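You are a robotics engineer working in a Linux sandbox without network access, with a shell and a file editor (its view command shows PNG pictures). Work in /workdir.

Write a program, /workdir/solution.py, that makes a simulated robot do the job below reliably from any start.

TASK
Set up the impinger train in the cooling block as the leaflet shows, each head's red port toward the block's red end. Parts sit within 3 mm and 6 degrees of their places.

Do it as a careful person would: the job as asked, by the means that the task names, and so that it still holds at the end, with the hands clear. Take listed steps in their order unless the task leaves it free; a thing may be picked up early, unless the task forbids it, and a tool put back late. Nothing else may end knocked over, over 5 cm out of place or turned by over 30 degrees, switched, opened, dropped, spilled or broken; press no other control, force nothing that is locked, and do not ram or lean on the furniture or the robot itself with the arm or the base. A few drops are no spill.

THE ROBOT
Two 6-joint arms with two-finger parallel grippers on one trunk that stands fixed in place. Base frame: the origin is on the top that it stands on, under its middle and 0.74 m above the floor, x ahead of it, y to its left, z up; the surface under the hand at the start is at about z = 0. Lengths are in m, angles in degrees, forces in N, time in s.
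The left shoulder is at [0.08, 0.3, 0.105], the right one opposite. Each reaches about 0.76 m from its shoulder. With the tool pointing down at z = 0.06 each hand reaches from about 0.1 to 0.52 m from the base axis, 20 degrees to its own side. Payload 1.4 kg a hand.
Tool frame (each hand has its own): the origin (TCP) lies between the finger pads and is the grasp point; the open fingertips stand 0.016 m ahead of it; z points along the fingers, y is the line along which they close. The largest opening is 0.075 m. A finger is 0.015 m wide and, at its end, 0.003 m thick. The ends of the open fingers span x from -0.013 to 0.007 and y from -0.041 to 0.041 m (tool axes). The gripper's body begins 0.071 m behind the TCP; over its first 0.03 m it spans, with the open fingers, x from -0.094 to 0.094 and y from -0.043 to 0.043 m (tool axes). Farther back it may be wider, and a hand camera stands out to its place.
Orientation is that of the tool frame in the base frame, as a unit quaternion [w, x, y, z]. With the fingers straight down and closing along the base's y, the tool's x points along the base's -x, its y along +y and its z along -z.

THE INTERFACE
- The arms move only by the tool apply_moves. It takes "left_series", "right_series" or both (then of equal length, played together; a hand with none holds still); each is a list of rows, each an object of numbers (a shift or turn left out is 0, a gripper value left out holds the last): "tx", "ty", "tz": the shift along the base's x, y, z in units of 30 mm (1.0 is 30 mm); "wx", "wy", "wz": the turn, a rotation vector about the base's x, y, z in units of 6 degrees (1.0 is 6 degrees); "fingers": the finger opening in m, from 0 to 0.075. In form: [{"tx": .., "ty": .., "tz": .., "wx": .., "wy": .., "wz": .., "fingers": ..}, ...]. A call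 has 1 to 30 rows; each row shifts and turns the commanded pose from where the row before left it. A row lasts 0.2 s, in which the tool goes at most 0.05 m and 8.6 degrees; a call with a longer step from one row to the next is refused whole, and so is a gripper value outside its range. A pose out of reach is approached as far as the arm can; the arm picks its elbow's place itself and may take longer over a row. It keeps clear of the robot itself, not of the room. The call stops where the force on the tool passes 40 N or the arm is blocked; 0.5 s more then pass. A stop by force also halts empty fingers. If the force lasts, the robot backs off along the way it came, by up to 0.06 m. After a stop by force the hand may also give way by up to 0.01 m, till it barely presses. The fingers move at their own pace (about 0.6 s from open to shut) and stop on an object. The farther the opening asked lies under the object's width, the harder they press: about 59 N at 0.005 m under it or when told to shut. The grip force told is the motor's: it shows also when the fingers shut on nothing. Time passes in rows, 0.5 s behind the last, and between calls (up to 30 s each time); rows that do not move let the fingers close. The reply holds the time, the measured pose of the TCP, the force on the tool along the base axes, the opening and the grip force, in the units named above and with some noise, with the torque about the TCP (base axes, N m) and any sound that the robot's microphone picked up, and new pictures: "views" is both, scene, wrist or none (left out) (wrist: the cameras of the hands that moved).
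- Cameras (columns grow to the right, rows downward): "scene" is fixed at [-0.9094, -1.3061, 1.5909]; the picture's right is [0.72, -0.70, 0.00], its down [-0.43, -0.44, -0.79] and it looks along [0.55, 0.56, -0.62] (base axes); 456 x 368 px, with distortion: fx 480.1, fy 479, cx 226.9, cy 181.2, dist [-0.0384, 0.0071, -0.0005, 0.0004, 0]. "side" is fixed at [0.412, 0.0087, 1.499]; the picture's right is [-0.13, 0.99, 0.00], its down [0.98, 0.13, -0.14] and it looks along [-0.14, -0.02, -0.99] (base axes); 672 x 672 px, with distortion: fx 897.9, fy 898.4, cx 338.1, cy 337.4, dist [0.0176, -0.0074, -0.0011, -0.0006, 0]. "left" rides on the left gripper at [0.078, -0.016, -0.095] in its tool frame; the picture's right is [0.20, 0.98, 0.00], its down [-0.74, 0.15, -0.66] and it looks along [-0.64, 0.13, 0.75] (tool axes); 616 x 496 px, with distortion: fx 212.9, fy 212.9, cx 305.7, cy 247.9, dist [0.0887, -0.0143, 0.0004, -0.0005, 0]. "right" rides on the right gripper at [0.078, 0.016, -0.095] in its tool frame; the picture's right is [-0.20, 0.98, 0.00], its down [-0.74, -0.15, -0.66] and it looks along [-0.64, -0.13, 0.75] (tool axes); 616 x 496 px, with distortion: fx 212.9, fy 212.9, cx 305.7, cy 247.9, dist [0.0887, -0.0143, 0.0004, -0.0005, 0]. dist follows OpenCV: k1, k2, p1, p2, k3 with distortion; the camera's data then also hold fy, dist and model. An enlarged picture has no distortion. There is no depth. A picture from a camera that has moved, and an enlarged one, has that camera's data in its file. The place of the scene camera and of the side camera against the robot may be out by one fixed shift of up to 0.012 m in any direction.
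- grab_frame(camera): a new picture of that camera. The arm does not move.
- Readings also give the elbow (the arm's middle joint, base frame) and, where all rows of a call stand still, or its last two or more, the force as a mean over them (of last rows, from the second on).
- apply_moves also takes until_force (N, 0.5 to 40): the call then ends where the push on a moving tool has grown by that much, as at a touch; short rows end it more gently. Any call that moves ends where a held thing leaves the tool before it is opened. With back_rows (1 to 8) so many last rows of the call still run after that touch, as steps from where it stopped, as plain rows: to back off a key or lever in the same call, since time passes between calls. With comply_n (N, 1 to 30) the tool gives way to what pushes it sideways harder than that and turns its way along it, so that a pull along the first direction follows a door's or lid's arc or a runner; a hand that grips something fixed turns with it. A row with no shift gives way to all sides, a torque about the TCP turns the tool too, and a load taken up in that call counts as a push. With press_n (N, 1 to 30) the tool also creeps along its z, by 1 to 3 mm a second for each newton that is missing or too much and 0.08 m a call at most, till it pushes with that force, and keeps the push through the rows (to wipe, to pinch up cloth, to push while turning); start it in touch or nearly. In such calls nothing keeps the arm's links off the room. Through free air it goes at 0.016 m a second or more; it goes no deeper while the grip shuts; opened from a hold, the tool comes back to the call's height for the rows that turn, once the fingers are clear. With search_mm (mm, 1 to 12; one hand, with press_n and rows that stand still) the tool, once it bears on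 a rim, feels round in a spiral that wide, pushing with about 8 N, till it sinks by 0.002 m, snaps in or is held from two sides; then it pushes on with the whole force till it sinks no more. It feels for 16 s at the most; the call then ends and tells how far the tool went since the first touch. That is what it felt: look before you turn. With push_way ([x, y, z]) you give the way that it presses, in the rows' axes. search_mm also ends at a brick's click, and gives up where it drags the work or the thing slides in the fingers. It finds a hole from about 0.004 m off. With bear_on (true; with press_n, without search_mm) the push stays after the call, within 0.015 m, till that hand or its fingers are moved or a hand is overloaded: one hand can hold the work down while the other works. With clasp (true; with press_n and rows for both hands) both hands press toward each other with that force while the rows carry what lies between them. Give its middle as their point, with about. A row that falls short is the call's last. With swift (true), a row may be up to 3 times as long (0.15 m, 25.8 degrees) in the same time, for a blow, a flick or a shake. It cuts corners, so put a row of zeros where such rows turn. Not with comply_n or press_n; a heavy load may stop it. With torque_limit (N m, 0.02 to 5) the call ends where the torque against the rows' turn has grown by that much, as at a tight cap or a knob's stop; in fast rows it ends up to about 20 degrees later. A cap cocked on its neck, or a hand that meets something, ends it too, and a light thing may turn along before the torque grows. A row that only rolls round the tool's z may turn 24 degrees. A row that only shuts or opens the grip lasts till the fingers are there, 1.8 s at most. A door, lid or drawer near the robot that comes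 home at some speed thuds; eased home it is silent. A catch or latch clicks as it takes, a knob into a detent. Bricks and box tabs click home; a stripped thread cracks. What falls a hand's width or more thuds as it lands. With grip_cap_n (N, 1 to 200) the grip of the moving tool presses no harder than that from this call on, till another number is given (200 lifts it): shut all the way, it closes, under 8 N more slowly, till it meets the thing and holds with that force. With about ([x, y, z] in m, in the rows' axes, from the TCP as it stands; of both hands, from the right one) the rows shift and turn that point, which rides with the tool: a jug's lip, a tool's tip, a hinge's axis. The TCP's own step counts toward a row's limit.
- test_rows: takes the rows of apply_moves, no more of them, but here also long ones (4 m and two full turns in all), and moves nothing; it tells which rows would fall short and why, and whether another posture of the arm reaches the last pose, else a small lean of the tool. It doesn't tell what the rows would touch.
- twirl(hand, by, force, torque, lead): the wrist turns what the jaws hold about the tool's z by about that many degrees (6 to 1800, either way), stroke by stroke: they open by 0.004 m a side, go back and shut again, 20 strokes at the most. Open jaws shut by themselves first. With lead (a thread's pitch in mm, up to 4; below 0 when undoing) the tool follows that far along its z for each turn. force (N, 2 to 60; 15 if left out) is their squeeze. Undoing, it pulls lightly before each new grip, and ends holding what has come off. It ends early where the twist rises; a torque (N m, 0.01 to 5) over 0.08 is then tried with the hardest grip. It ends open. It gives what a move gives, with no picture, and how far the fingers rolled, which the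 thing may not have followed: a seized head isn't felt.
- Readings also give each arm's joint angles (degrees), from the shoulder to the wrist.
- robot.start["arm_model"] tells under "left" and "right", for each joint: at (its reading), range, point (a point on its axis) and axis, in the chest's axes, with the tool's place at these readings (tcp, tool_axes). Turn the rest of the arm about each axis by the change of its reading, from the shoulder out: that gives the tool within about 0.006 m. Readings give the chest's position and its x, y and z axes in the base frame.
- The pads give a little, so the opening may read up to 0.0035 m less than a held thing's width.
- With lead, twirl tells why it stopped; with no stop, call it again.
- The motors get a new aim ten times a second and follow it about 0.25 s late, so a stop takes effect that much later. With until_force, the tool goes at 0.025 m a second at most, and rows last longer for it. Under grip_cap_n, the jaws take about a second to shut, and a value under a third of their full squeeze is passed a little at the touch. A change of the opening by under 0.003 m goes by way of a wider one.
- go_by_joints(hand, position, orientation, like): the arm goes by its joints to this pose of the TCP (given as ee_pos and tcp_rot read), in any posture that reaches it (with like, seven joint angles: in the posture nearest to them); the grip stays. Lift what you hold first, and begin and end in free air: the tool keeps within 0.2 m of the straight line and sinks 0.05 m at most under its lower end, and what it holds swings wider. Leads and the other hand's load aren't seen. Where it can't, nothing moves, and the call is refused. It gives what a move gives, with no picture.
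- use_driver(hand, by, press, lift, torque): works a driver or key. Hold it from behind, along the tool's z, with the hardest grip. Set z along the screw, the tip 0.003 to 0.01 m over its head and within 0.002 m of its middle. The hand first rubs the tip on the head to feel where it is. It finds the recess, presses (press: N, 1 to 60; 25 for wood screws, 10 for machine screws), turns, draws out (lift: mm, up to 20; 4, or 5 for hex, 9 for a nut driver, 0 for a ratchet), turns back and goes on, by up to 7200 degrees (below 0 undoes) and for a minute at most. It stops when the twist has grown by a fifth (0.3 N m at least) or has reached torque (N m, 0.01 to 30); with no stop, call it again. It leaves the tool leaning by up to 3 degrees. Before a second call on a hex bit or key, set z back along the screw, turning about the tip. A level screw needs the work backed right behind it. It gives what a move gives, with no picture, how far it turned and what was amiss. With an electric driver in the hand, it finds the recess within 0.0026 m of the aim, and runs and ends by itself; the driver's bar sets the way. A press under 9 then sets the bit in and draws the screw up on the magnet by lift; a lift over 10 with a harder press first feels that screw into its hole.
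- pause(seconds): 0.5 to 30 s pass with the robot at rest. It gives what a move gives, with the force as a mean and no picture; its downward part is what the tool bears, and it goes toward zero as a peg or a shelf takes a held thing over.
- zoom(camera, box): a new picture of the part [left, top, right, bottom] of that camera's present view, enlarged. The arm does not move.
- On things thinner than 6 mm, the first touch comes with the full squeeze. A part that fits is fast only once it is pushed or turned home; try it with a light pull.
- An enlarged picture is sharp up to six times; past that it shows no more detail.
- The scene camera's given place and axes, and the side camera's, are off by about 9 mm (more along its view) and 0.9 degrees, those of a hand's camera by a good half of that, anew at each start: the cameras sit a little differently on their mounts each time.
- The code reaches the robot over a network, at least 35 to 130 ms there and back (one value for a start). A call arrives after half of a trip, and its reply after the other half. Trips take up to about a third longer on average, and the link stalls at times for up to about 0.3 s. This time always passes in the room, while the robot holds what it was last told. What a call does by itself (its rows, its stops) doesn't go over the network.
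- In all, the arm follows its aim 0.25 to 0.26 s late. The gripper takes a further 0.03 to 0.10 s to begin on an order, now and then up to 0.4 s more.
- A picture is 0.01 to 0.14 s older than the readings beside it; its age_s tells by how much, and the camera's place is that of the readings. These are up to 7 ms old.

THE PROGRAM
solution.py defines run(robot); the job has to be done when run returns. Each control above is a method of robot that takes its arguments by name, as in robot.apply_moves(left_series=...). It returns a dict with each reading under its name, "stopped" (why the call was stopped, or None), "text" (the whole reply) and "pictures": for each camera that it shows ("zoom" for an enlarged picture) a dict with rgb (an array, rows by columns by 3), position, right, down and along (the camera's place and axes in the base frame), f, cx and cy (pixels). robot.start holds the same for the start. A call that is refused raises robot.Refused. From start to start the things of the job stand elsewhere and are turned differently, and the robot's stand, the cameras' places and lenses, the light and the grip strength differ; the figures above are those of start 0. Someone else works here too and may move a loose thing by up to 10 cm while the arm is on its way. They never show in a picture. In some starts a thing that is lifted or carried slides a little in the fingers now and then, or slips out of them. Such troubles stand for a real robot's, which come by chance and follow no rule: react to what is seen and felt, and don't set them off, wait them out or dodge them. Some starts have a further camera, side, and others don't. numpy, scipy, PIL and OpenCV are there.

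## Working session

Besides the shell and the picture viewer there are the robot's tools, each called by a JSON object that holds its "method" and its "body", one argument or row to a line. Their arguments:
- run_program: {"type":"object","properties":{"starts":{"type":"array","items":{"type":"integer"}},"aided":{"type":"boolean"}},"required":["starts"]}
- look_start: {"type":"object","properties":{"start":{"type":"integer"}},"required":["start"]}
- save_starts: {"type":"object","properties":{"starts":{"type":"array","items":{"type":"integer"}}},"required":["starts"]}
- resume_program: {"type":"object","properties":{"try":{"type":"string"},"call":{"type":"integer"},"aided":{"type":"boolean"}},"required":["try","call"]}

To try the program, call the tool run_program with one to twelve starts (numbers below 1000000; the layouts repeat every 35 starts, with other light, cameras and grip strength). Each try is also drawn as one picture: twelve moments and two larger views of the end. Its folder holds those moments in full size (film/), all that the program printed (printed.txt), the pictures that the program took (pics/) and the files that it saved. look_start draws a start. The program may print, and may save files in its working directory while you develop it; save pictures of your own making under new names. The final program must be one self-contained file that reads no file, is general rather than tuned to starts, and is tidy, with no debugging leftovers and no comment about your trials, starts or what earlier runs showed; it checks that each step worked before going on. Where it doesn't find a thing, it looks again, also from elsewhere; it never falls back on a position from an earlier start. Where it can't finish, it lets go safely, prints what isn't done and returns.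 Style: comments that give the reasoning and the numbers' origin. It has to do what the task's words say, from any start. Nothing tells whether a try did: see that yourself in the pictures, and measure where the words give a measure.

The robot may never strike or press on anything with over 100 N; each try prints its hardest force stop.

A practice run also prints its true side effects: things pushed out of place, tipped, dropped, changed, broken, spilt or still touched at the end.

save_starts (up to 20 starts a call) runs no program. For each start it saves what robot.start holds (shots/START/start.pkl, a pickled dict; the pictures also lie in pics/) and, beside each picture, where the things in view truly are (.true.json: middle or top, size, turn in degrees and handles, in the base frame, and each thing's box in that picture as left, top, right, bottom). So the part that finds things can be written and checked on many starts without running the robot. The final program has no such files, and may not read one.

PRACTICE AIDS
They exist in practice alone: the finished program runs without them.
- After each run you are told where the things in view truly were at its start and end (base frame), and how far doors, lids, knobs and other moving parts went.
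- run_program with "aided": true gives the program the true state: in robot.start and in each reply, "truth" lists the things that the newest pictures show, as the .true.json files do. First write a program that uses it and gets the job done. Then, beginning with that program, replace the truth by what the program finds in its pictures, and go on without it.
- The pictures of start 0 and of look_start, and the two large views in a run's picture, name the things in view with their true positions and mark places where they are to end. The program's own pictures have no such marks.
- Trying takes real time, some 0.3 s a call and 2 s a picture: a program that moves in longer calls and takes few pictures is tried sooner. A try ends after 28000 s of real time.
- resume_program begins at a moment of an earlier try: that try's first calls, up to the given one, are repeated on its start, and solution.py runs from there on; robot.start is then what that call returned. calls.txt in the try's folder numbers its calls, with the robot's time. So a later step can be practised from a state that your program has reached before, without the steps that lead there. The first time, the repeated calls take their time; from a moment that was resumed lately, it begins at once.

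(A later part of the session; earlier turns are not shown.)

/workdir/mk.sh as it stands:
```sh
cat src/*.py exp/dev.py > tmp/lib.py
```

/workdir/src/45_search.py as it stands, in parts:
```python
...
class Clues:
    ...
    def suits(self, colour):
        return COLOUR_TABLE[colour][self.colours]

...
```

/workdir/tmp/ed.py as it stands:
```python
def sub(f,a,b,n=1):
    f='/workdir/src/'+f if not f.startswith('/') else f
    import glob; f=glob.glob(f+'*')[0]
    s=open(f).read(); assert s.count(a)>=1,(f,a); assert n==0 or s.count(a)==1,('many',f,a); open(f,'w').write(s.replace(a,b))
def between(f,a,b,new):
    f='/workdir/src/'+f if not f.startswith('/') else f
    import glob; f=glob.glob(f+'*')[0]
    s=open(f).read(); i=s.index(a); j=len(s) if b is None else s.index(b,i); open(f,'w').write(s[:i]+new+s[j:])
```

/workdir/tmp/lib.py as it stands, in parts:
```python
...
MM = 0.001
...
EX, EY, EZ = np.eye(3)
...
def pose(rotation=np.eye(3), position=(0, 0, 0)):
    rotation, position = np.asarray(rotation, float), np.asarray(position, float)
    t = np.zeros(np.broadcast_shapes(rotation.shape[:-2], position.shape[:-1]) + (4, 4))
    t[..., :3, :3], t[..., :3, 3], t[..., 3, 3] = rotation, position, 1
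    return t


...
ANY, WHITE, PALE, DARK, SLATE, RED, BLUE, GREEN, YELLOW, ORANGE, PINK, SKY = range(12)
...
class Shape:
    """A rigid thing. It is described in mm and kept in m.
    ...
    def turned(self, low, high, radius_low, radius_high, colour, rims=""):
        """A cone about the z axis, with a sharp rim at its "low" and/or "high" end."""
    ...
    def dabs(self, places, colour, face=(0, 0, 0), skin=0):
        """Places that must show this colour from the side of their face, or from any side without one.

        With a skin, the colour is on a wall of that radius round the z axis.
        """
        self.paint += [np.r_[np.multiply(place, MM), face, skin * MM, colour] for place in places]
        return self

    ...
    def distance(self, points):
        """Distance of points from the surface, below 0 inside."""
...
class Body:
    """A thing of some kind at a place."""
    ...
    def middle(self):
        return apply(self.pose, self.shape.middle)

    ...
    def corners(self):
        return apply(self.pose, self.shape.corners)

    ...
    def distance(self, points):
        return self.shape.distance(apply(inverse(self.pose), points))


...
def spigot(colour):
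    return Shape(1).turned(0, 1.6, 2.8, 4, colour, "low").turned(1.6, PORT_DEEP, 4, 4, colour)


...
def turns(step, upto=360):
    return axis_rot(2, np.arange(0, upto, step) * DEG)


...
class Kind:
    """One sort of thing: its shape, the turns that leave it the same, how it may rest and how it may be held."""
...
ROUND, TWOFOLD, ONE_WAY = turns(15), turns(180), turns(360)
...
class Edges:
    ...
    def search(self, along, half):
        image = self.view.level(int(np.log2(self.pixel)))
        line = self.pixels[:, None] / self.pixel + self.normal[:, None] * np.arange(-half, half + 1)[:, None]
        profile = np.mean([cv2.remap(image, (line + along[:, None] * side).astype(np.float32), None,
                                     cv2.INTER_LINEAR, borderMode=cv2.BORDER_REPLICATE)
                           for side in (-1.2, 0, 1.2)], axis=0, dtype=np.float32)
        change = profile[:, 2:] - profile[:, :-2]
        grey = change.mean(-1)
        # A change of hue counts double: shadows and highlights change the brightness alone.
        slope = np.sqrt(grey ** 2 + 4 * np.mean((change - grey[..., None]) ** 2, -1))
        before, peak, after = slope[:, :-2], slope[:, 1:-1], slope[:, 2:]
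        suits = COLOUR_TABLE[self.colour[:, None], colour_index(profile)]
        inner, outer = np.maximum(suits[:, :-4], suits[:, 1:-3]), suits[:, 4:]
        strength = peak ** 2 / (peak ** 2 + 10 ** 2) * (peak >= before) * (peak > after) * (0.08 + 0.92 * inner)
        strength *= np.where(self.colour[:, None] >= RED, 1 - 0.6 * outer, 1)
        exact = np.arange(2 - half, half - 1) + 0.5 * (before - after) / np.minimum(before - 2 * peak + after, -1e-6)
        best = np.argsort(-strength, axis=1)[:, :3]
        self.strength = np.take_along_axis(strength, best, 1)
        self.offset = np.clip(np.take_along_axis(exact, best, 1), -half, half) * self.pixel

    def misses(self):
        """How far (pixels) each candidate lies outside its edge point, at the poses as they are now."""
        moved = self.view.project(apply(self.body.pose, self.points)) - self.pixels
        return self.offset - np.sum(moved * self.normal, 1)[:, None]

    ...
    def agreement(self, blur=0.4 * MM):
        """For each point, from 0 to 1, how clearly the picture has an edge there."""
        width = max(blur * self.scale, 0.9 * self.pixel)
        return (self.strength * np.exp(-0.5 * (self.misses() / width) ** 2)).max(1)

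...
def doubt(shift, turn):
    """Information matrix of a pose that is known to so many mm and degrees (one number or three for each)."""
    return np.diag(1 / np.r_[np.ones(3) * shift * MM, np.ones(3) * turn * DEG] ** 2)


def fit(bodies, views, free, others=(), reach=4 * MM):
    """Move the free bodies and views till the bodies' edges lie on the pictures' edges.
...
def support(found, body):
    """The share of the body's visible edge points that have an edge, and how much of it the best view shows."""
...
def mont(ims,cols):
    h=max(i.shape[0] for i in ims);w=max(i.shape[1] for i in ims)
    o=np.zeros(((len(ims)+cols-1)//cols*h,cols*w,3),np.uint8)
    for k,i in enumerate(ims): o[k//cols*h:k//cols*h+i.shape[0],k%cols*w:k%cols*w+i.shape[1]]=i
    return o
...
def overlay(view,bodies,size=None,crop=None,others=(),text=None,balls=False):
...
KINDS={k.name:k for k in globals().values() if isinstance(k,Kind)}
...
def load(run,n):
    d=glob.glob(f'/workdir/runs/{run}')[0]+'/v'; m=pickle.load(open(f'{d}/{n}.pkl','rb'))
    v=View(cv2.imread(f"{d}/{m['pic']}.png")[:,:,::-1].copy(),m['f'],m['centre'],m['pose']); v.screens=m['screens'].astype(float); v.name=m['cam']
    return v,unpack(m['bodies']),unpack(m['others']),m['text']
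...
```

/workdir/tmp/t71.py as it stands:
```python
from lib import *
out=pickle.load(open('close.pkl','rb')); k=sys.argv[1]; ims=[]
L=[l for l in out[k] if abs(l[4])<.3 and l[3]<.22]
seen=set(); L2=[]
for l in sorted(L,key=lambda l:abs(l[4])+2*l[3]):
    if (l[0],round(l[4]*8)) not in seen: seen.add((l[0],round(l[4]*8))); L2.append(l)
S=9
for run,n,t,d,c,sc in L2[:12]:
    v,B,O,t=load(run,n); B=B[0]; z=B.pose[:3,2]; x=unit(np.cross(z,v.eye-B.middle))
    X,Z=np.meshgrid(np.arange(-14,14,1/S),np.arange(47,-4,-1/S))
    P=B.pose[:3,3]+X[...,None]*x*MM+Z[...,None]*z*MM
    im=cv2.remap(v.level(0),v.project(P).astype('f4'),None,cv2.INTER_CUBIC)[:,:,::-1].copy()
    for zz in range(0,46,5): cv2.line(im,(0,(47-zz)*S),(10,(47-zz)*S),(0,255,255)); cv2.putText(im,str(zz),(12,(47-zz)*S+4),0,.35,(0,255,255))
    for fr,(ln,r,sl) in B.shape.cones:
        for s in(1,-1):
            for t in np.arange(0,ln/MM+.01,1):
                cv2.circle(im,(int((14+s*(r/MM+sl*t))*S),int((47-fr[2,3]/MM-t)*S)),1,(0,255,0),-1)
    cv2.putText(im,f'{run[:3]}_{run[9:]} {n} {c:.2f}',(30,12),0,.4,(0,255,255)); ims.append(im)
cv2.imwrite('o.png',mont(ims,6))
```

View /workdir/tmp/o.png

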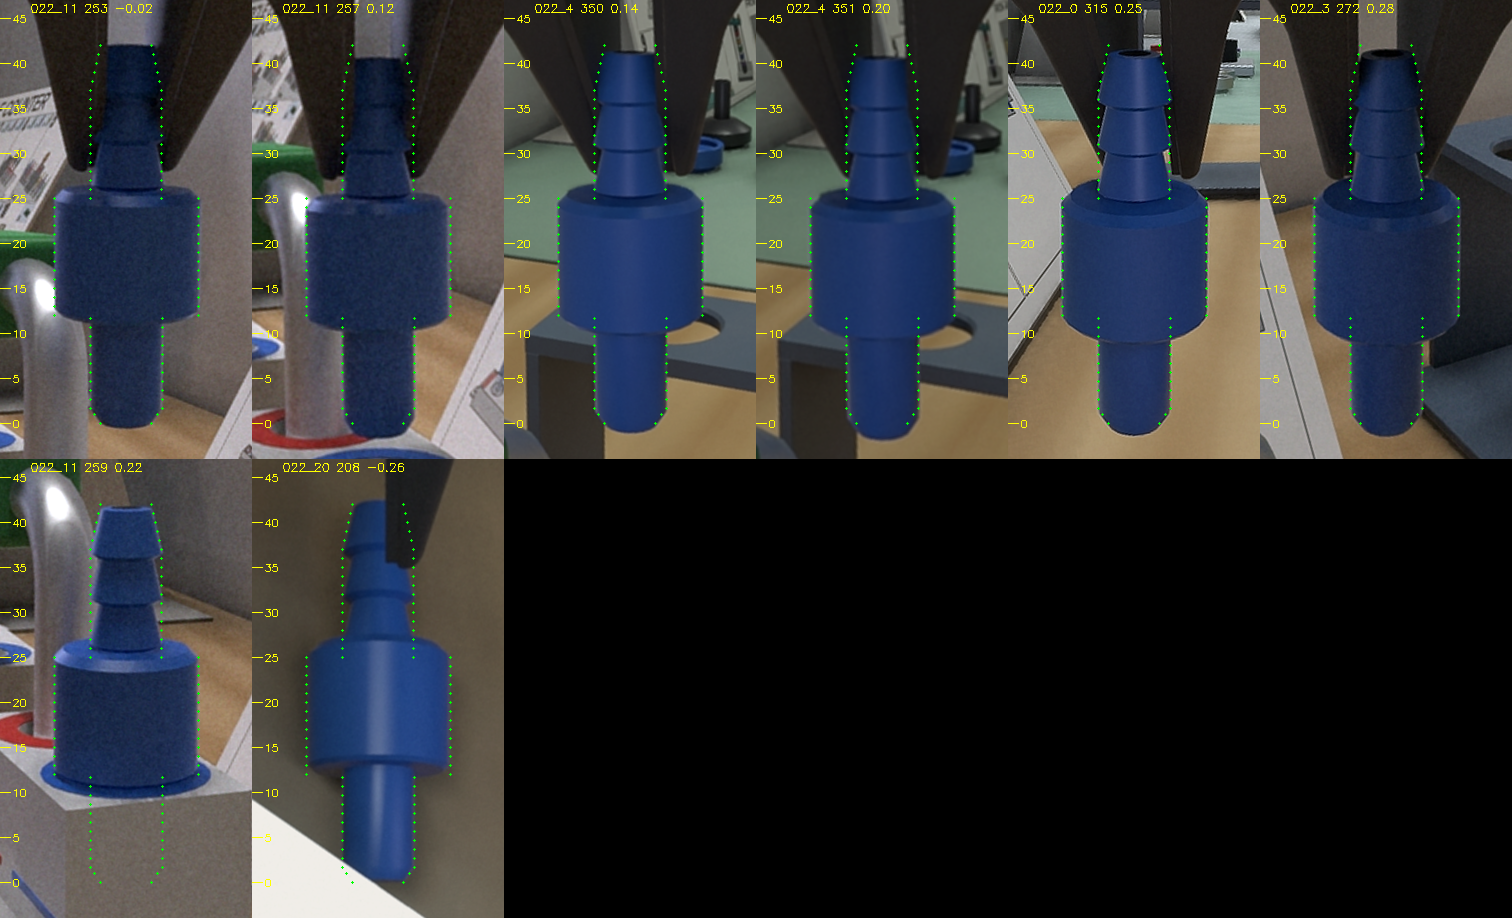

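```bash
cd /workdir/tmp; cat > t72.py <<'E'
from lib import *
out=pickle.load(open('close.pkl','rb')); k=sys.argv[1]; rng=np.random.default_rng(0)
def nip(p):
    s=Shape(1).turned(0,p['ch'],p['rt'],p['rs'],SKY,'low').turned(p['ch'],p['z1'],p['rs'],p['rs'],SKY)
    s.turned(p['z1'],p['z2'],p['R'],p['R'],SKY,'low').turned(p['z2'],p['z3'],p['R'],p['rc'],SKY,'high')
    zs=np.linspace(p['z4'],42,4); s.turned(p['z3'],max(p['z4'],p['z3']+.01),p['rb'],p['rb'],None)
    for i in range(3): s.turned(zs[i],zs[i+1],p['ra'],p['rb'],SKY,'high'*(i==2))
    return s.dabs([EZ * z for z in (19, 27, 13, 7, 35)], BLUE)
def noz(p):
    s=Shape(1).turned(0,p['ch'],p['rt'],p['rs'],RED,'low').turned(p['ch'],p['z1'],p['rs'],p['rs'],RED)
    s.turned(p['z1'],p['z2'],p['r'],p['r'],RED,'low').turned(p['z2'],42,p['r'],p['R'],RED,'high')
    return s.dabs([EZ * z for z in (24, 33, 15, 7)], RED)
P,F={'nipple':(dict(ch=1.6,rt=2.8,rs=4,z1=12,z2=25,z3=26,z4=26.5,R=8,rc=7,ra=4,rb=3),nip),'nozzle':(dict(ch=1.6,rt=2.8,rs=4,z1=12,z2=28,r=7.5,R=11),noz)}[k]
L=[l for l in out[k] if l[3]<.25]; rng.shuffle(L); V=[]
for run,n,*_ in L:
    v,B,O,t=load(run,n); b=B[0]
    sh,am=support(fit([b],[v],{b:doubt(8,15)},O+B[1:],3*MM)[0],b)
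    if sh>.5 and am>.75: V.append((v,b,[o for o in O+B[1:] if o.distance(np.linspace(b.middle,v.eye,30)).min()<.03]))
    if len(V)>=50: break
def score(K,keep=False):
    S=[]
    for v,b,O in V:
        c=Body(K,b.pose); f,_=fit([c],[v],{c:doubt(8,15)},O,1.5*MM)
        S.append(f[0].agreement(.25*MM).mean())
        if keep: b.pose=c.pose
    return np.mean(S)
mk=lambda p:Kind(k,F(p),ROUND,[])
print('old',score(KINDS[k]),len(V)); t0=time.time()
best=score(mk(P),1); print(best,time.time()-t0,flush=True)
for step in(.5,.25,.25,.12):
    for key in P:
        for s in(1,-1):
            q={**P,key:P[key]+s*step*(.5 if key[0] in'rR' else 1)}; sc=score(mk(q))
            if sc>best+.0005: P=q; score(mk(P),1); best=score(mk(P)); break
    print(step,best,{a:round(b,2) for a,b in P.items()},flush=True)
E
(timeout 550 python3 t72.py nozzle > a.txt & timeout 550 python3 t72.py nipple > b.txt; wait); cat a.txt b.txt
```

```text
old 0.5971344235176234 50
0.6410922844294166 0.23276615142822266
0.5 0.6438662928845053 {'ch': 1.6, 'rt': 2.8, 'rs': 4, 'z1': 12.5, 'z2': 28, 'r': 7.5, 'R': 11}
0.25 0.6525071906100492 {'ch': 1.6, 'rt': 2.92, 'rs': 4, 'z1': 12.5, 'z2': 28, 'r': 7.38, 'R': 10.88}
0.25 0.6565090451705512 {'ch': 1.85, 'rt': 3.05, 'rs': 4, 'z1': 12.75, 'z2': 28, 'r': 7.38, 'R': 11.0}
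0.12 0.6562719867489575 {'ch': 1.85, 'rt': 2.99, 'rs': 4, 'z1': 12.75, 'z2': 28, 'r': 7.38, 'R': 10.94}
old 0.5611520783563219 50
0.5260950413194867 0.2337040901184082/workdir/tmp/lib.py:242: RuntimeWarning: divide by zero encountered in scalar divide
  self.cones.append((pose(frame_along(b - a), a), np.array([length, radius, widening / length])))
/workdir/tmp/lib.py:246: RuntimeWarning: divide by zero encountered in scalar divide
  widening / length + 0 * t, colour + 0 * t])
Traceback (most recent call last):
  File "/workdir/tmp/t72.py", line 33, in <module>
    q={**P,key:P[key]+s*step*(.5 if key[0] in'rR' else 1)}; sc=score(mk(q))
                                                                     ~~^^^
  File "/workdir/tmp/t72.py", line 27, in <lambda>
    mk=lambda p:Kind(k,F(p),ROUND,[])
                       ~^^^
  File "/workdir/tmp/t72.py", line 5, in nip
    s.turned(p['z1'],p['z2'],p['R'],p['R'],SKY,'low').turned(p['z2'],p['z3'],p['R'],p['rc'],SKY,'high')
    ~~~~~~~~~~~~~~~~~~~~~~~~~~~~~~~~~~~~~~~~~~~~~~~~~~~~~~~~^^^^^^^^^^^^^^^^^^^^^^^^^^^^^^^^^^^^^^^^^^^
  File "/workdir/tmp/lib.py", line 252, in turned
    slope = (radius_high - radius_low) / (high - low)
            ~~~~~~~~~~~~~~~~~~~~~~~~~~~^~~~~~~~~~~~~~
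ZeroDivisionError: float division by zero
```

```bash
cd /workdir/tmp; sed -i "s/z1=12,z2=25,z3=26,z4=26.5,R=8,rc=7,ra=4,rb=3/z1=13,z2=25,z3=26,z4=27,R=7.9,rc=7,ra=3.9,rb=2.9/; s/ch=1.6,rt=2.8,rs=4,z1=13/ch=2,rt=3,rs=4,z1=13/; s/sc=score(mk(q))/sc=score(mk(q)) if q.get('z3',99)>q['z2']+.3 else 0/; s/len(V)>=50/len(V)>=120/; s/for step in(.5,.25,.25,.12)/for step in(.5,.25,.25,.25,.12,.12)/" t72.py; (timeout 550 python3 t72.py nozzle > a.txt & timeout 550 python3 t72.py nipple > b.txt; wait); cat a.txt b.txt
```

```text
old 0.6068972994448739 98
0.639244575711845 0.46132683753967285
0.5 0.6494188112296921 {'ch': 1.1, 'rt': 3.05, 'rs': 4, 'z1': 12.5, 'z2': 28, 'r': 7.5, 'R': 11}
0.25 0.6501613006064433 {'ch': 0.85, 'rt': 3.17, 'rs': 4, 'z1': 12.25, 'z2': 28, 'r': 7.5, 'R': 11}
0.25 0.6538197617029842 {'ch': 0.6, 'rt': 3.05, 'rs': 4, 'z1': 12.25, 'z2': 28, 'r': 7.5, 'R': 11}
0.25 0.6520216357725939 {'ch': 0.35, 'rt': 3.05, 'rs': 4, 'z1': 12.25, 'z2': 28, 'r': 7.5, 'R': 11}
0.12 0.6549827235129633 {'ch': 0.23, 'rt': 3.05, 'rs': 4, 'z1': 12.25, 'z2': 27.88, 'r': 7.5, 'R': 11}
0.12 0.6537429003229578 {'ch': 0.11, 'rt': 3.05, 'rs': 4.06, 'z1': 12.37, 'z2': 27.88, 'r': 7.5, 'R': 11.06}
old 0.5656238403629105 67
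0.5303540507480283 0.3143620491027832
0.5 0.5899195665147758 {'ch': 2.5, 'rt': 3, 'rs': 4, 'z1': 13, 'z2': 25, 'z3': 26.5, 'z4': 27.5, 'R': 8.15, 'rc': 7.25, 'ra': 4.15, 'rb': 2.9}
0.25 0.6033299587229878 {'ch': 2.25, 'rt': 3.12, 'rs': 4, 'z1': 13, 'z2': 25.25, 'z3': 26.5, 'z4': 27.25, 'R': 8.15, 'rc': 7.38, 'ra': 4.15, 'rb': 2.9}
0.25 0.6057429086001356 {'ch': 2.0, 'rt': 3.12, 'rs': 4, 'z1': 13, 'z2': 25.25, 'z3': 26.5, 'z4': 27.25, 'R': 8.15, 'rc': 7.38, 'ra': 4.15, 'rb': 2.9}
0.25 0.6079208138710789 {'ch': 1.75, 'rt': 3.0, 'rs': 4, 'z1': 13, 'z2': 25.25, 'z3': 26.5, 'z4': 27.0, 'R': 8.15, 'rc': 7.38, 'ra': 4.15, 'rb': 2.9}
0.12 0.617803032507221 {'ch': 1.63, 'rt': 3.0, 'rs': 4.06, 'z1': 13, 'z2': 25.37, 'z3': 26.38, 'z4': 26.88, 'R': 8.15, 'rc': 7.38, 'ra': 4.15, 'rb': 2.9}
0.12 0.617803032507221 {'ch': 1.63, 'rt': 3.0, 'rs': 4.06, 'z1': 13, 'z2': 25.37, 'z3': 26.38, 'z4': 26.88, 'R': 8.15, 'rc': 7.38, 'ra': 4.15, 'rb': 2.9}
```

```bash
cd /workdir; cp -r src tmp/src_bak4; cd tmp; python3 - <<'E'
from ed import *
between('30_','def spigot(colour)','def turns(','''def spigot(colour):
    """The end that goes into a port; it meets the port's floor half a millimetre before its shoulder would bear."""
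    return Shape(1).turned(0, 1.5, 3, 4, colour, "low").turned(1.5, 12.5, 4, 4, colour)


def nozzle_shape():
    shape = spigot(RED).turned(12.5, 28, 7.5, 7.5, RED, "low").turned(28, 42, 7.5, 11, RED, "high")
    return shape.dabs([EZ * z for z in (24, 33, 15, 7)], RED)


def nipple_shape():
    shape = spigot(SKY).turned(12.5, 25, 8, 8, SKY, "low").turned(25, 26, 8, 7.1, SKY, "high")
    shape.turned(26, 31.5, 4.1, 2.9, SKY).turned(31.5, 36.5, 4, 2.9, SKY).turned(36.5, 41.5, 4, 2.9, SKY, "high")
    return shape.dabs([EZ * z for z in (19, 27, 13, 7, 35)], BLUE)


''')
E
cd ..; cp tmp/lib.py tmp/lib_old.py; sh mk.sh; cd tmp; sed -i 's/B=B\[0\]; z=/B=B[0]; fit([B],[v],{B:doubt(8,15)},O,3*MM); z=/' t71.py; python3 t71.py nipple
cat > t73.py <<'E'
import sys
exec(f'from {sys.argv[1]} import *')
out=pickle.load(open('close.pkl','rb'))
for k in('nozzle','nipple'):
    R=[]
    for run,n,t,d,c,_ in out[k]:
        if d>.3: continue
        v,B,O,t=load(run,n); b=B[0]; z0=b.middle[2]
        for _ in range(3): sh,am=support(fit([b],[v],{b:doubt(8,15)},O+B[1:],3*MM)[0],b)
        if sh>.4 and am>.6: R.append((sh,b.corners[:,2].min()/MM,abs(b.pose[2,2]),t=='measure'))
    R=np.array(R); ly=(R[:,2]<.3)&(R[:,1]<9)
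    print(k,len(R),np.percentile(R[:,0],[10,25,50,75,90]),'lying',ly.sum(),np.percentile(R[ly,1],[10,25,50,75,90]))
    st=(R[:,2]>.9)&(R[:,1]<30); print('  rack',st.sum(),np.percentile(R[st,1],[10,25,50,75,90]))
    st=(R[:,2]>.9)&(R[:,1]<126)&(R[:,1]>110); print('  seated',st.sum(),np.percentile(R[st,1],[10,25,50,75,90]))
E
python3 t73.py lib_old; python3 t73.py lib
```

```text
nozzle 205 [0.5  0.57 0.64 0.7  0.74] lying 10 [-4.82 -4.36 -1.8  -0.88 -0.38]
  rack 56 [-6.79 -4.8  -2.25 -0.57  0.22]
  seated 37 [119.61 121.3  122.39 124.09 124.7 ]
nipple 170 [0.53 0.57 0.62 0.66 0.69] lying 8 [-5.5  -2.41 -1.13  0.21  1.17]
  rack 52 [-4.88 -3.35 -1.69 -0.63  1.2 ]
  seated 34 [117.55 118.   118.48 118.68 119.08]
nozzle 209 [0.55 0.61 0.66 0.72 0.78] lying 11 [-1.98 -0.57  0.08  0.9   1.76]
  rack 62 [-4.12 -1.98  0.51  1.87  3.3 ]
  seated 35 [120.21 120.41 120.7  121.77 124.62]
nipple 170 [0.52 0.56 0.6  0.65 0.69] lying 8 [-3.85 -2.18 -0.33  0.45  1.5 ]
  rack 52 [-3.81 -2.04 -1.    0.34  1.63]
  seated 12 [120.13 120.91 122.44 123.17 124.73]
```

View /workdir/tmp/o.png

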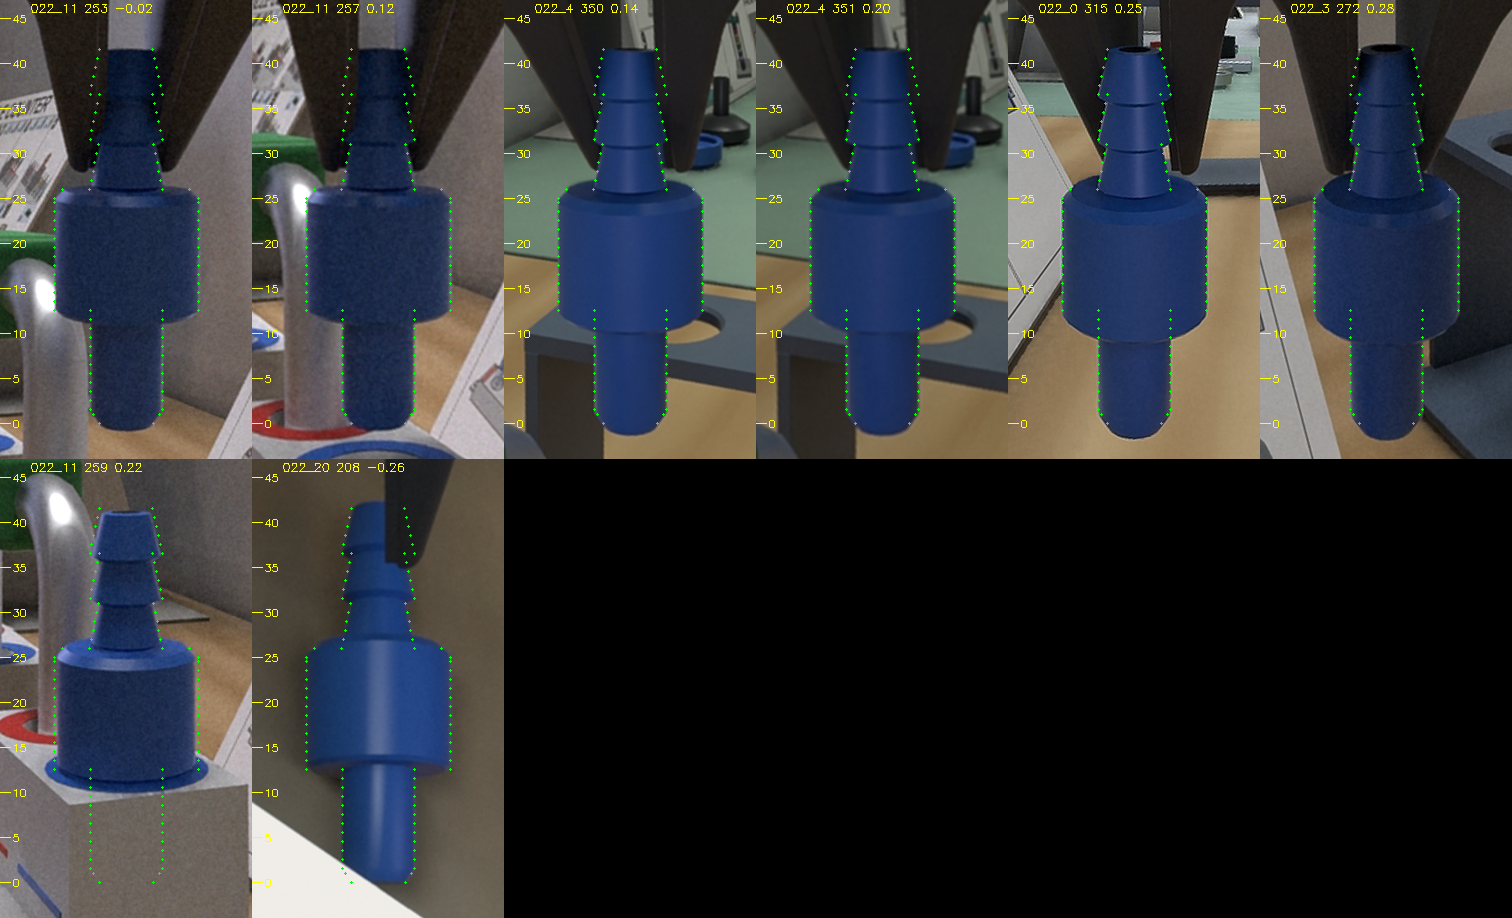

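```bash
cd /workdir/tmp; sed -i 's/am>.6/am>.4/' t73.py; python3 t73.py lib | tail -3; cat > t74.py <<'E'
from lib import *
out=pickle.load(open('close.pkl','rb')); ims=[]; rng=np.random.default_rng(0)
for k in('nozzle','nipple'):
    L=[l for l in out[k] if l[3]<.25 and l[2][:4]!='meas']; rng.shuffle(L)
    for run,n,t,d,c,_ in L[:10]:
        v,B,O,t=load(run,n); b=B[0]
        for _ in range(3): sh,am=support(fit([b],[v],{b:doubt(8,15)},O+B[1:],3*MM)[0],b)
        ims.append(overlay(v,[b],300,[b],O,f'{run[:3]}_{run[9:]} {n} {sh:.2f} {t}'))
cv2.imwrite('o.png',mont(ims,5))
E
python3 t74.py
```

```text
nipple 178 [0.53 0.56 0.6  0.65 0.69] lying 8 [-3.85 -2.18 -0.33  0.45  1.5 ]
  rack 52 [-3.81 -2.04 -1.    0.34  1.63]
  seated 14 [120.14 121.18 122.44 123.45 124.58]
```

View /workdir/tmp/o.png

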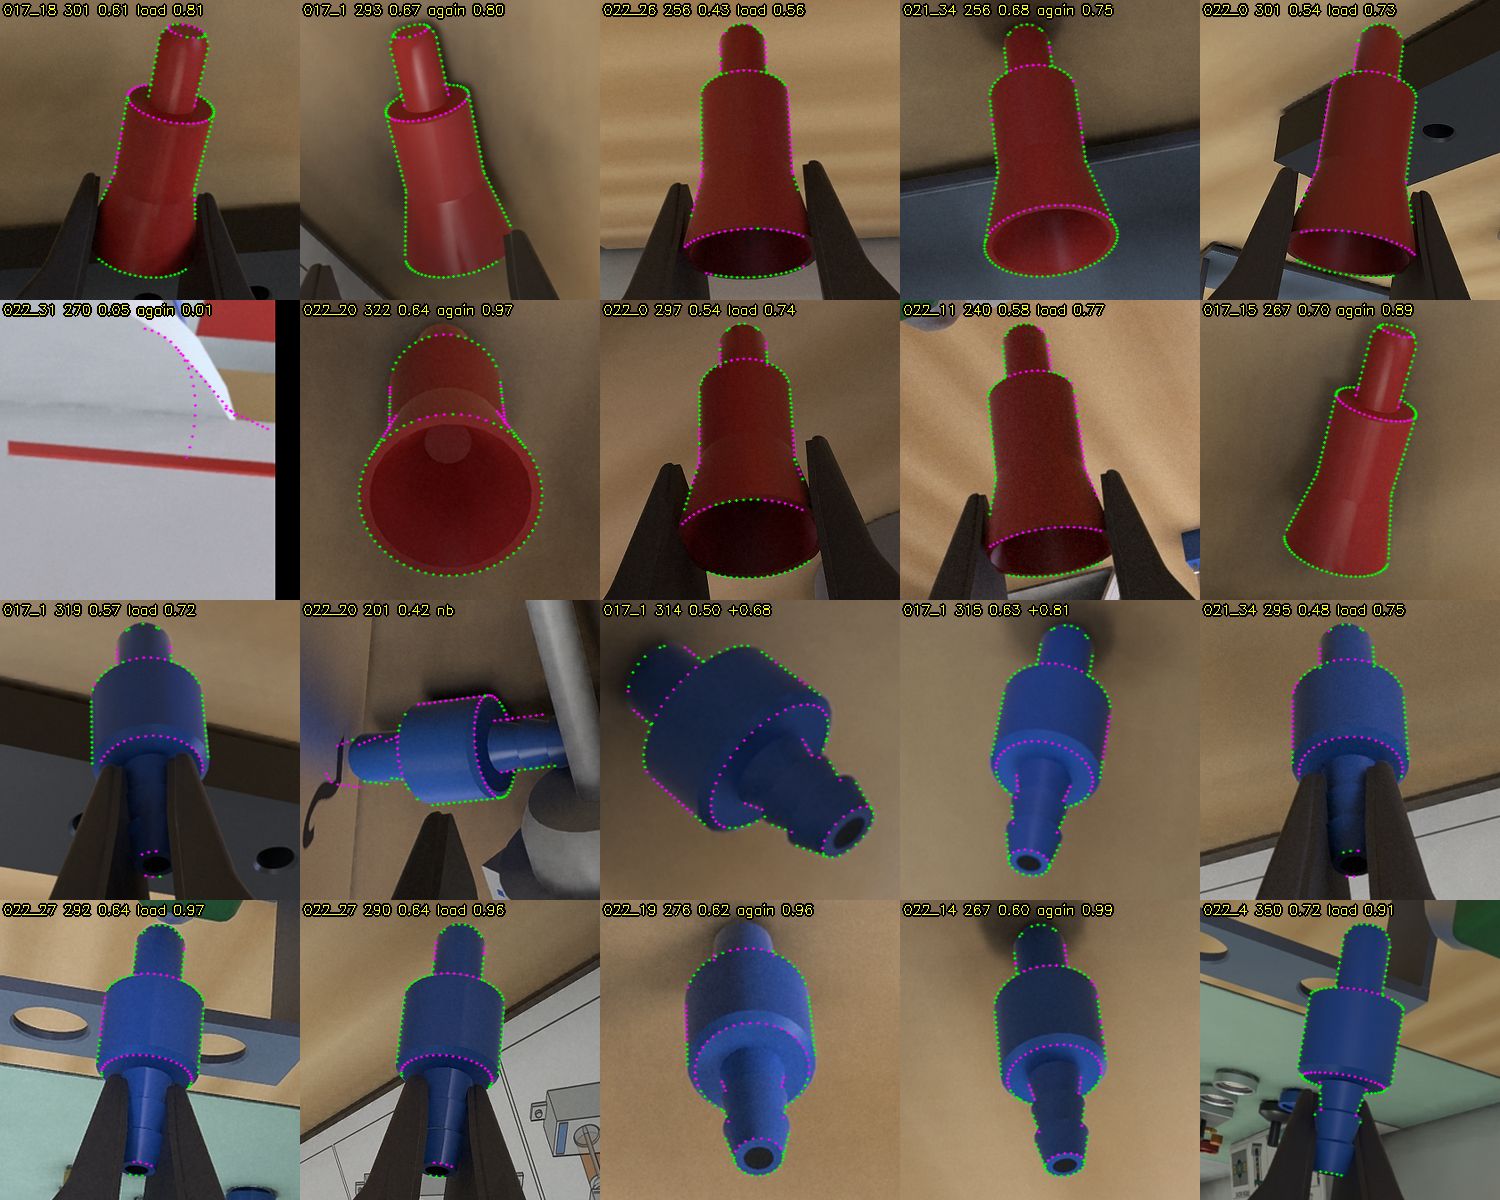

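```bash
cd /workdir/tmp; cat > t75.py <<'E'
from lib import *
ims=[]
for run,n in (('022_start26',256),('022_start11',240),('021_start34',295)):
    v,B,O,t=load(run,n); b=B[0]
    for _ in range(3): f=fit([b],[v],{b:doubt(8,15)},O+B[1:],3*MM)[0]
    e=f[0]; a=e.agreement(); print(run,e.scale/1000,e.pixel)
    for k in np.flatnonzero(a<.4)[-40::8]: print(e.points[k]/MM,a[k].round(2),e.strength[k],e.misses()[k])
    ims.append(overlay(v,[b],700,[b],O))
cv2.imwrite('o.png',mont(ims,3))
E
python3 t75.py
```

```text
022_start26 6.835561424878127 1
[-7.95 -7.6  42.  ] 0.3 [0.34 0.18 0.09] [-1.39  5.66 -7.71]
[-1.68 -7.31 25.58] 0.36 [0.36 0.09 0.  ] [-0.13 -6.79  6.02]
[-3.07 -8.33 33.5 ] 0.25 [0.28 0.16 0.  ] [ 1.3  -4.44  7.58]
[0.51 3.97 6.  ] 0.27 [0.28 0.01 0.01] [-0.69  3.58  7.82]
[ 0.73  7.46 20.73] 0.18 [0.18 0.12 0.01] [ 0.26 -8.16  6.02]
022_start11 6.8576795794581145 1
[-10.99   0.49  42.  ] 0.14 [0.27 0.11 0.07] [-3.17  3.44  6.87]
[-8.6  -6.86 42.  ] 0.26 [0.34 0.3  0.12] [ 2.12 -2.87 -5.82]
[-0.31  3.99  4.  ] 0.07 [0.17 0.08 0.02] [-7.32 -0.95  4.08]
[-0.79  7.46 17.83] 0.27 [0.34 0.27 0.09] [-4.24 -0.06 -7.45]
[-0.79  7.46 26.55] 0.08 [0.24 0.08 0.01] [-4.88  0.6   8.48]
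021_start34 7.774726558433535 1
[ 1.72  6.89 26.  ] 0.28 [0.28 0.05 0.  ] [-0.35 -4.26  0.77]
[-5.44  4.56 26.  ] 0.32 [0.32 0.04 0.02] [-0.73  5.87  4.29]
[-6.49 -2.89 26.  ] 0.14 [0.14 0.07 0.07] [-0.69 -4.31  5.72]
[ 2.55 -1.38 41.5 ] 0.08 [0.08 0.05 0.01] [-0.5  -4.44  6.  ]
[-4.12 -6.86 14.9 ] 0.07 [0.08 0.07 0.  ] [-6.35  0.46  6.56]
```

View /workdir/tmp/o.png

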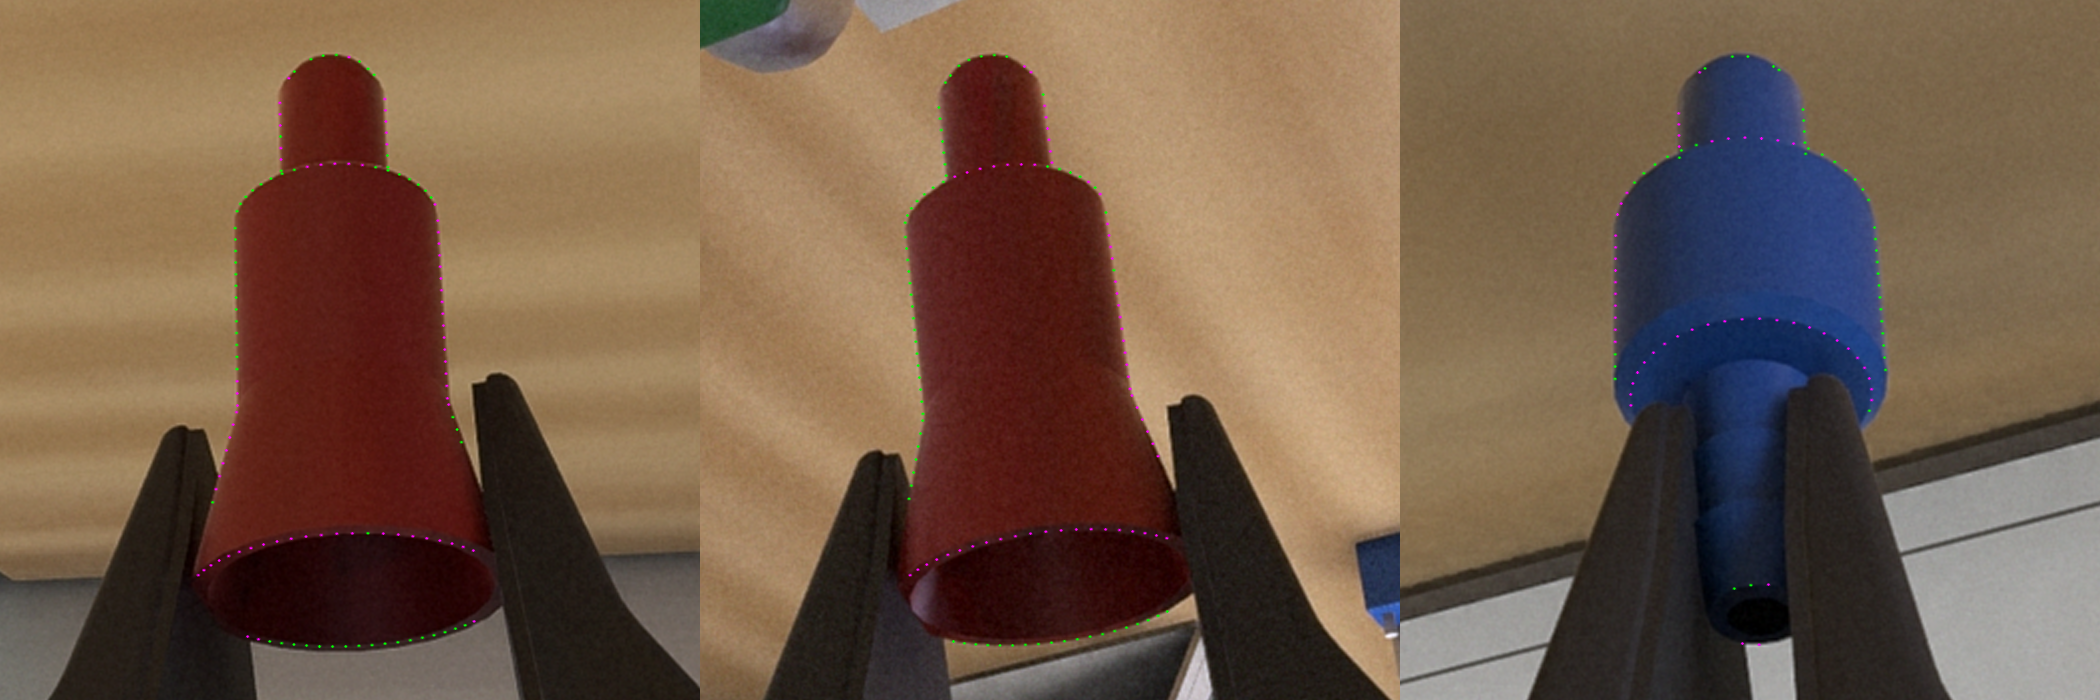

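```bash
cd /workdir/tmp; python3 - <<'E'
from ed import *
sub('40_','''        strength = peak ** 2''','''        # A glossy side mirrors the bench along its outline, and shows its own colour only a millimetre farther in.
        deeper = np.maximum(np.arange(2, 2 * half - 1) - round(0.9 * MM * self.scale / self.pixel), 0)
        inner = np.maximum(inner, 0.8 * suits[:, np.minimum(deeper, np.arange(2 * half - 3))])
        strength = peak ** 2''')
E
cd ..; sh mk.sh; cd tmp; python3 t73.py lib; cat t54.py; cat ../src/45_search.py | sed -n 1,170p
```

```text
nozzle 228 [0.62 0.66 0.69 0.74 0.79] lying 11 [-1.98 -0.65  0.05  0.92  1.77]
  rack 65 [-3.72 -1.85  0.51  2.15  3.22]
  seated 33 [120.28 120.43 120.69 121.04 124.6 ]
nipple 182 [0.57 0.59 0.63 0.67 0.7 ] lying 8 [-3.37 -2.23 -0.81  0.13  0.73]
  rack 52 [-3.8  -2.04 -1.02  0.33  1.63]
  seated 13 [120.48 121.17 122.85 124.24 125.25]
import pickle,numpy as np,sys
L=lambda k:{**pickle.load(open(k+'0.pkl','rb')),**pickle.load(open(k+'1.pkl','rb'))}
A,B=L(sys.argv[1]),L(sys.argv[2])
for k in A:
    best=max(A[k][1:]+B[k][2:])
    if min(A[k][2],B[k][2])<max(best-.12,.72): print(k,A[k][0],'%.2f %.2f %.2f'%(*A[k][1:],B[k][2]))


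# ---------------------------------------------------------------------------
# Searching a picture for a thing
# ---------------------------------------------------------------------------

def white_balance(rgb):
    """Channel gains that make the room's grey things grey and give the bench its usual brightness."""
    pixels = cv2.pyrDown(rgb).reshape(-1, 3).astype(float)
    pixels = pixels[(pixels.max(1) < 245) & (pixels.min(1) > 25)]
    gains = np.ones(3)
    for limit in (0.3, 0.22, 0.15):
        even = pixels * gains
        grey = pixels[np.ptp(even, axis=1) < limit * even.max(1)]
        if len(grey) > 50:
            gains = grey.mean() / grey.mean(0)
    even = pixels * gains
    bench = even[even[:, 0] > 1.4 * even[:, 2], 0]
    return gains * (np.clip(160 / np.median(bench), 0.8, 1.8) if len(bench) > 50 else 1)


def grid(size, step=1):
    return np.stack(np.meshgrid(np.arange(0, size[0], step), np.arange(0, size[1], step)), -1)


def at_height(view, rays, z):
    return view.eye + rays * ((z - view.eye[2]) / np.minimum(rays[..., 2], -0.05))[..., None]


class Clues:
    """A picture shrunk to two pixels a search step: its colours, its edges' directions, and what known things cover."""
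    HEIGHTS = np.array([3, 11, 18, 28, 38, 55, 75, 94, 103, 130]) * MM

    def __init__(self, view, spot, step, known):
        shrink = min(1.0, 2 / (step * view.scale(spot)))
        image = cv2.resize(view.level(0), None, fx=shrink, fy=shrink, interpolation=cv2.INTER_AREA)
        self.view = View(image, view.f * shrink, (view.centre + 0.5) * shrink - 0.5, view.pose)
        self.colours, self.whiteness, self.scale = colour_index(image), image.min(-1), self.view.scale(spot)
        shades = image.astype(np.float32)
        shades = 2 * shades - shades.mean(-1, keepdims=True)
        dx, dy = cv2.Sobel(shades, -1, 1, 0) / 8, cv2.Sobel(shades, -1, 0, 1) / 8
        xx, xy, yy = (dx * dx).mean(-1), (dx * dy).mean(-1), (dy * dy).mean(-1)
        # With doubled angles, an edge counts for a line along it and against one across it.
        self.grain = [cv2.GaussianBlur(part / (xx + yy + 4 ** 2), (0, 0), 0.8) for part in (yy - xx, -2 * xy)]
        # Below this height a pixel's line of sight is behind something known.
        rays = self.view.rays(grid(self.view.size, 2) + 0.5)
        cover = np.zeros(rays.shape[:2], np.float32)
        for z in self.HEIGHTS:
            still = cover >= cover.max() if z == self.HEIGHTS[0] else still
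            still[still] = view.blocked(at_height(view, rays[still], z), known)
            cover[still] = z
        self.cover = np.repeat(np.repeat(cover, 2, 0), 2, 1)[:image.shape[0], :image.shape[1]].copy()
        self.cover[[0, -1]] = self.cover[:, [0, -1]] = 1

    def suits(self, colour):
        return COLOUR_TABLE[colour][self.colours]

    def patches(self, colour, widest):
        """Like suits(); but much in the room is white, so white counts only where it is no wider than that."""
        if colour != WHITE or widest > 0.2:
            return self.suits(colour)
        width = int(widest * self.scale) // 2 * 2 + 3
        return self.suits(colour) * ramp(cv2.morphologyEx(self.whiteness, cv2.MORPH_TOPHAT, np.ones((width, width))), 6.0, 30)

    def lookup(self, local):
        """Flat pixel numbers of points given in the camera's frame."""
        zoom = np.float32(self.view.f) / np.maximum(local[..., 2], 1e-3)
        column, row = (np.clip(local[..., k] * zoom + np.float32(self.view.centre[k] + 0.5), 0,
                               self.view.size[k] - 1).astype(np.int32) for k in (0, 1))
        return row * int(self.view.size[0]) + column


def guesses(kind, view, spot, span, floors, known, count):
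    """The likeliest distinct poses of a thing that rests within a span of the spot, on one of the floors.

    Every pixel of its colour is tried as the place of each of its first two
    dabs, in every resting pose. The other dabs weed these out; edges rank the rest.
    """
    clues = Clues(view, spot, kind.fine, known)
    shape, turn = kind.shape, kind.rests[:, :3, :3]
    eyes = (view.eye - spot) @ turn + shape.middle
    to_camera = np.swapaxes(turn, 1, 2) @ view.pose[:3, :3]

    def laid(points):
        heights = np.einsum("rkj,rj->rk", points, turn[:, 2]) + kind.rests[:, 2, 3:]
        return (points @ to_camera).astype(np.float32), heights.astype(np.float32)

    dabs, colours, _ = shape.painted(eyes)
    all_round = np.flatnonzero(norm(shape.paint[:, 3:6]) == 0)
    dabs, dab_heights = laid(dabs)
    suits = {colour: cv2.dilate(clues.suits(colour), np.ones((3, 3))).ravel() for colour in set(colours[all_round])}
    points, tangents, _, _, facing = shape.contour(eyes, 3)
    chosen = np.argsort(-1.0 * facing - np.arange(facing.shape[1]) * 0.618 % 1, axis=1)[:, :72, None]
    (points, heights), (tangents, _) = (laid(np.take_along_axis(a, chosen, 1)) for a in (points, tangents))
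    cover, (straight, slanted) = clues.cover.ravel(), (part.ravel() for part in clues.grain)

    def ranked(rays, below, anchor, floor):
        ray, rest = np.nonzero(dab_heights[:, anchor] + floor + 3 * MM > below[:, None])
        far = (dab_heights[rest, anchor] + floor - view.eye[2]) / rays[ray, 2]
        origin = (rays @ view.pose[:3, :3])[ray].astype(np.float32) * far[:, None].astype(np.float32) - dabs[rest, anchor]
        score = np.zeros(len(rest), np.float32)
        for k in all_round[all_round != anchor]:
            pixel = clues.lookup(origin + dabs[rest, k])
            unseen = cover[pixel] > dab_heights[rest, k] + floor
            score -= np.where(unseen, 1.2 / len(all_round), 1 - suits[colours[k]][pixel])
            keep = score > -max(0.95, 0.25 * len(all_round))
            origin, rest, score = origin[keep], rest[keep], score[keep]
        for stage, share in ((slice(0, 12), 5), (slice(12, 32), 4), (slice(32, 72), 8)):
            local, along = origin[:, None] + points[rest, stage], tangents[rest, stage]
            pixel = clues.lookup(local)
            du, dv = (along[..., k] * local[..., 2] - along[..., 2] * local[..., k] for k in (0, 1))
            match = (straight[pixel] * (du * du - dv * dv) + slanted[pixel] * 2 * du * dv) / (du * du + dv * dv + 1e-9)
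            score += np.where(cover[pixel] > heights[rest, stage] + floor + 3 * MM, 0.15, match).sum(1)
            keep = np.argsort(-score)[:max(200, len(score) // share)]
            origin, rest, score = origin[keep], rest[keep], score[keep]
        return score, pose(turn[rest], apply(view.pose, origin))

    rays, below = clues.view.rays(grid(clues.view.size, 2)), clues.cover[::2, ::2]
    found = [(np.zeros(0), np.zeros((0, 4, 4)))]
    for floor, anchor in itertools.product(floors, (0, 1)):
        off = at_height(view, rays, floor + np.median(dab_heights[:, anchor])) - spot
        use = clues.patches(colours[anchor], kind.patch_widths[anchor])[::2, ::2] > 0.3
        use &= (norm(off[..., :2]) < span) & (rays[..., 2] < -0.1)
        use &= below < floor + dab_heights[:, anchor].max() + 3 * MM
        batches = 1 + use.sum() * len(turn) // 60000  # keeps the arrays small
        found += [ranked(rays[use][k::batches], below[use][k::batches], anchor, floor) for k in range(min(batches, 25))]
    scores, poses = (np.concatenate(column) for column in zip(*found))
    poses, best = poses[np.argsort(-scores)], []
    probes = np.c_[[shape.middle, shape.middle + EZ * shape.radius], [1, 1]].T
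    while len(poses) and len(best) < count:
        best.append(poses[0])
        moved = np.abs((poses - poses[0]) @ probes).max((1, 2))
        rolled = np.abs(poses[:, :3, 0] @ poses[0, :3, 0]) < (0.75 if len(kind.alike) < 3 else -1)
        poses = poses[(moved > 4 * kind.fine) | rolled]
    return [Body(kind, place) for place in best]


def colour_spots(kind, view, middle, half, known):
    """Places within a box of the bench that show the thing's colour, those that nothing known explains first."""
    clues = Clues(view, middle, 4 * MM, known)
    height = apply(kind.rests[0], kind.shape.paint[0, :3])[2]
    places = at_height(view, clues.view.rays(grid(clues.view.size)), max(height, 20 * MM))
    inside = (np.abs(places - middle)[..., :2] < half).all(-1) & (clues.cover < 0.1)
    explained = cv2.dilate(clues.cover, np.ones((9, 9))) > 0
    weight = (clues.patches(kind.colour, kind.patch_widths[1]) * inside * np.where(explained, 0.1, 1)).astype(np.float32)
    weight = cv2.GaussianBlur(weight, (0, 0), 0.15 * kind.shape.radius * clues.view.scale(middle))
    spots = []
    while weight.max() > 0.06 and len(spots) < 10:
        best = np.unravel_index(weight.argmax(), weight.shape)
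        spots.append((places[best], weight[best] > 0.11))
        weight[norm(places - places[best]) < max(0.9 * kind.shape.radius, 30 * MM)] = 0
    return spots


def colour_match(body, views, others):
    """How well the body's dabs show their colours. Its main colour counts most; the others tell its ends apart."""
    seen = {}
    for view in views:
        eye = apply(inverse(body.pose), view.eye)
        places, colours, keep = body.shape.painted(eye)
        faces = body.shape.paint[:, 3:6]
        keep &= (norm(faces) == 0) | ~body.shape.hides(eye, places + faces * MM, 0)
        places = apply(body.pose, places)
        keep &= view.holds(view.project(places), 4) & ~view.blocked(places, [b for b in others if b is not body])
        around = grid((3, 3)).reshape(-1, 2) - 1
        for (u, v), colour in zip(np.round(view.project(places[keep])).astype(int), colours[keep]):
            shades = view.level(0)[v + around[:, 1], u + around[:, 0]]
            seen.setdefault(colour, []).append(COLOUR_TABLE[colour, colour_index(shades)].max())
    main = np.mean(seen.pop(body.kind.colour, sum(seen.values(), [0.35])))
    return float(min(1, main / 0.7) * (0.78 + 0.22 * np.mean([np.mean(marks) for marks in seen.values()] or [0.7])))
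```

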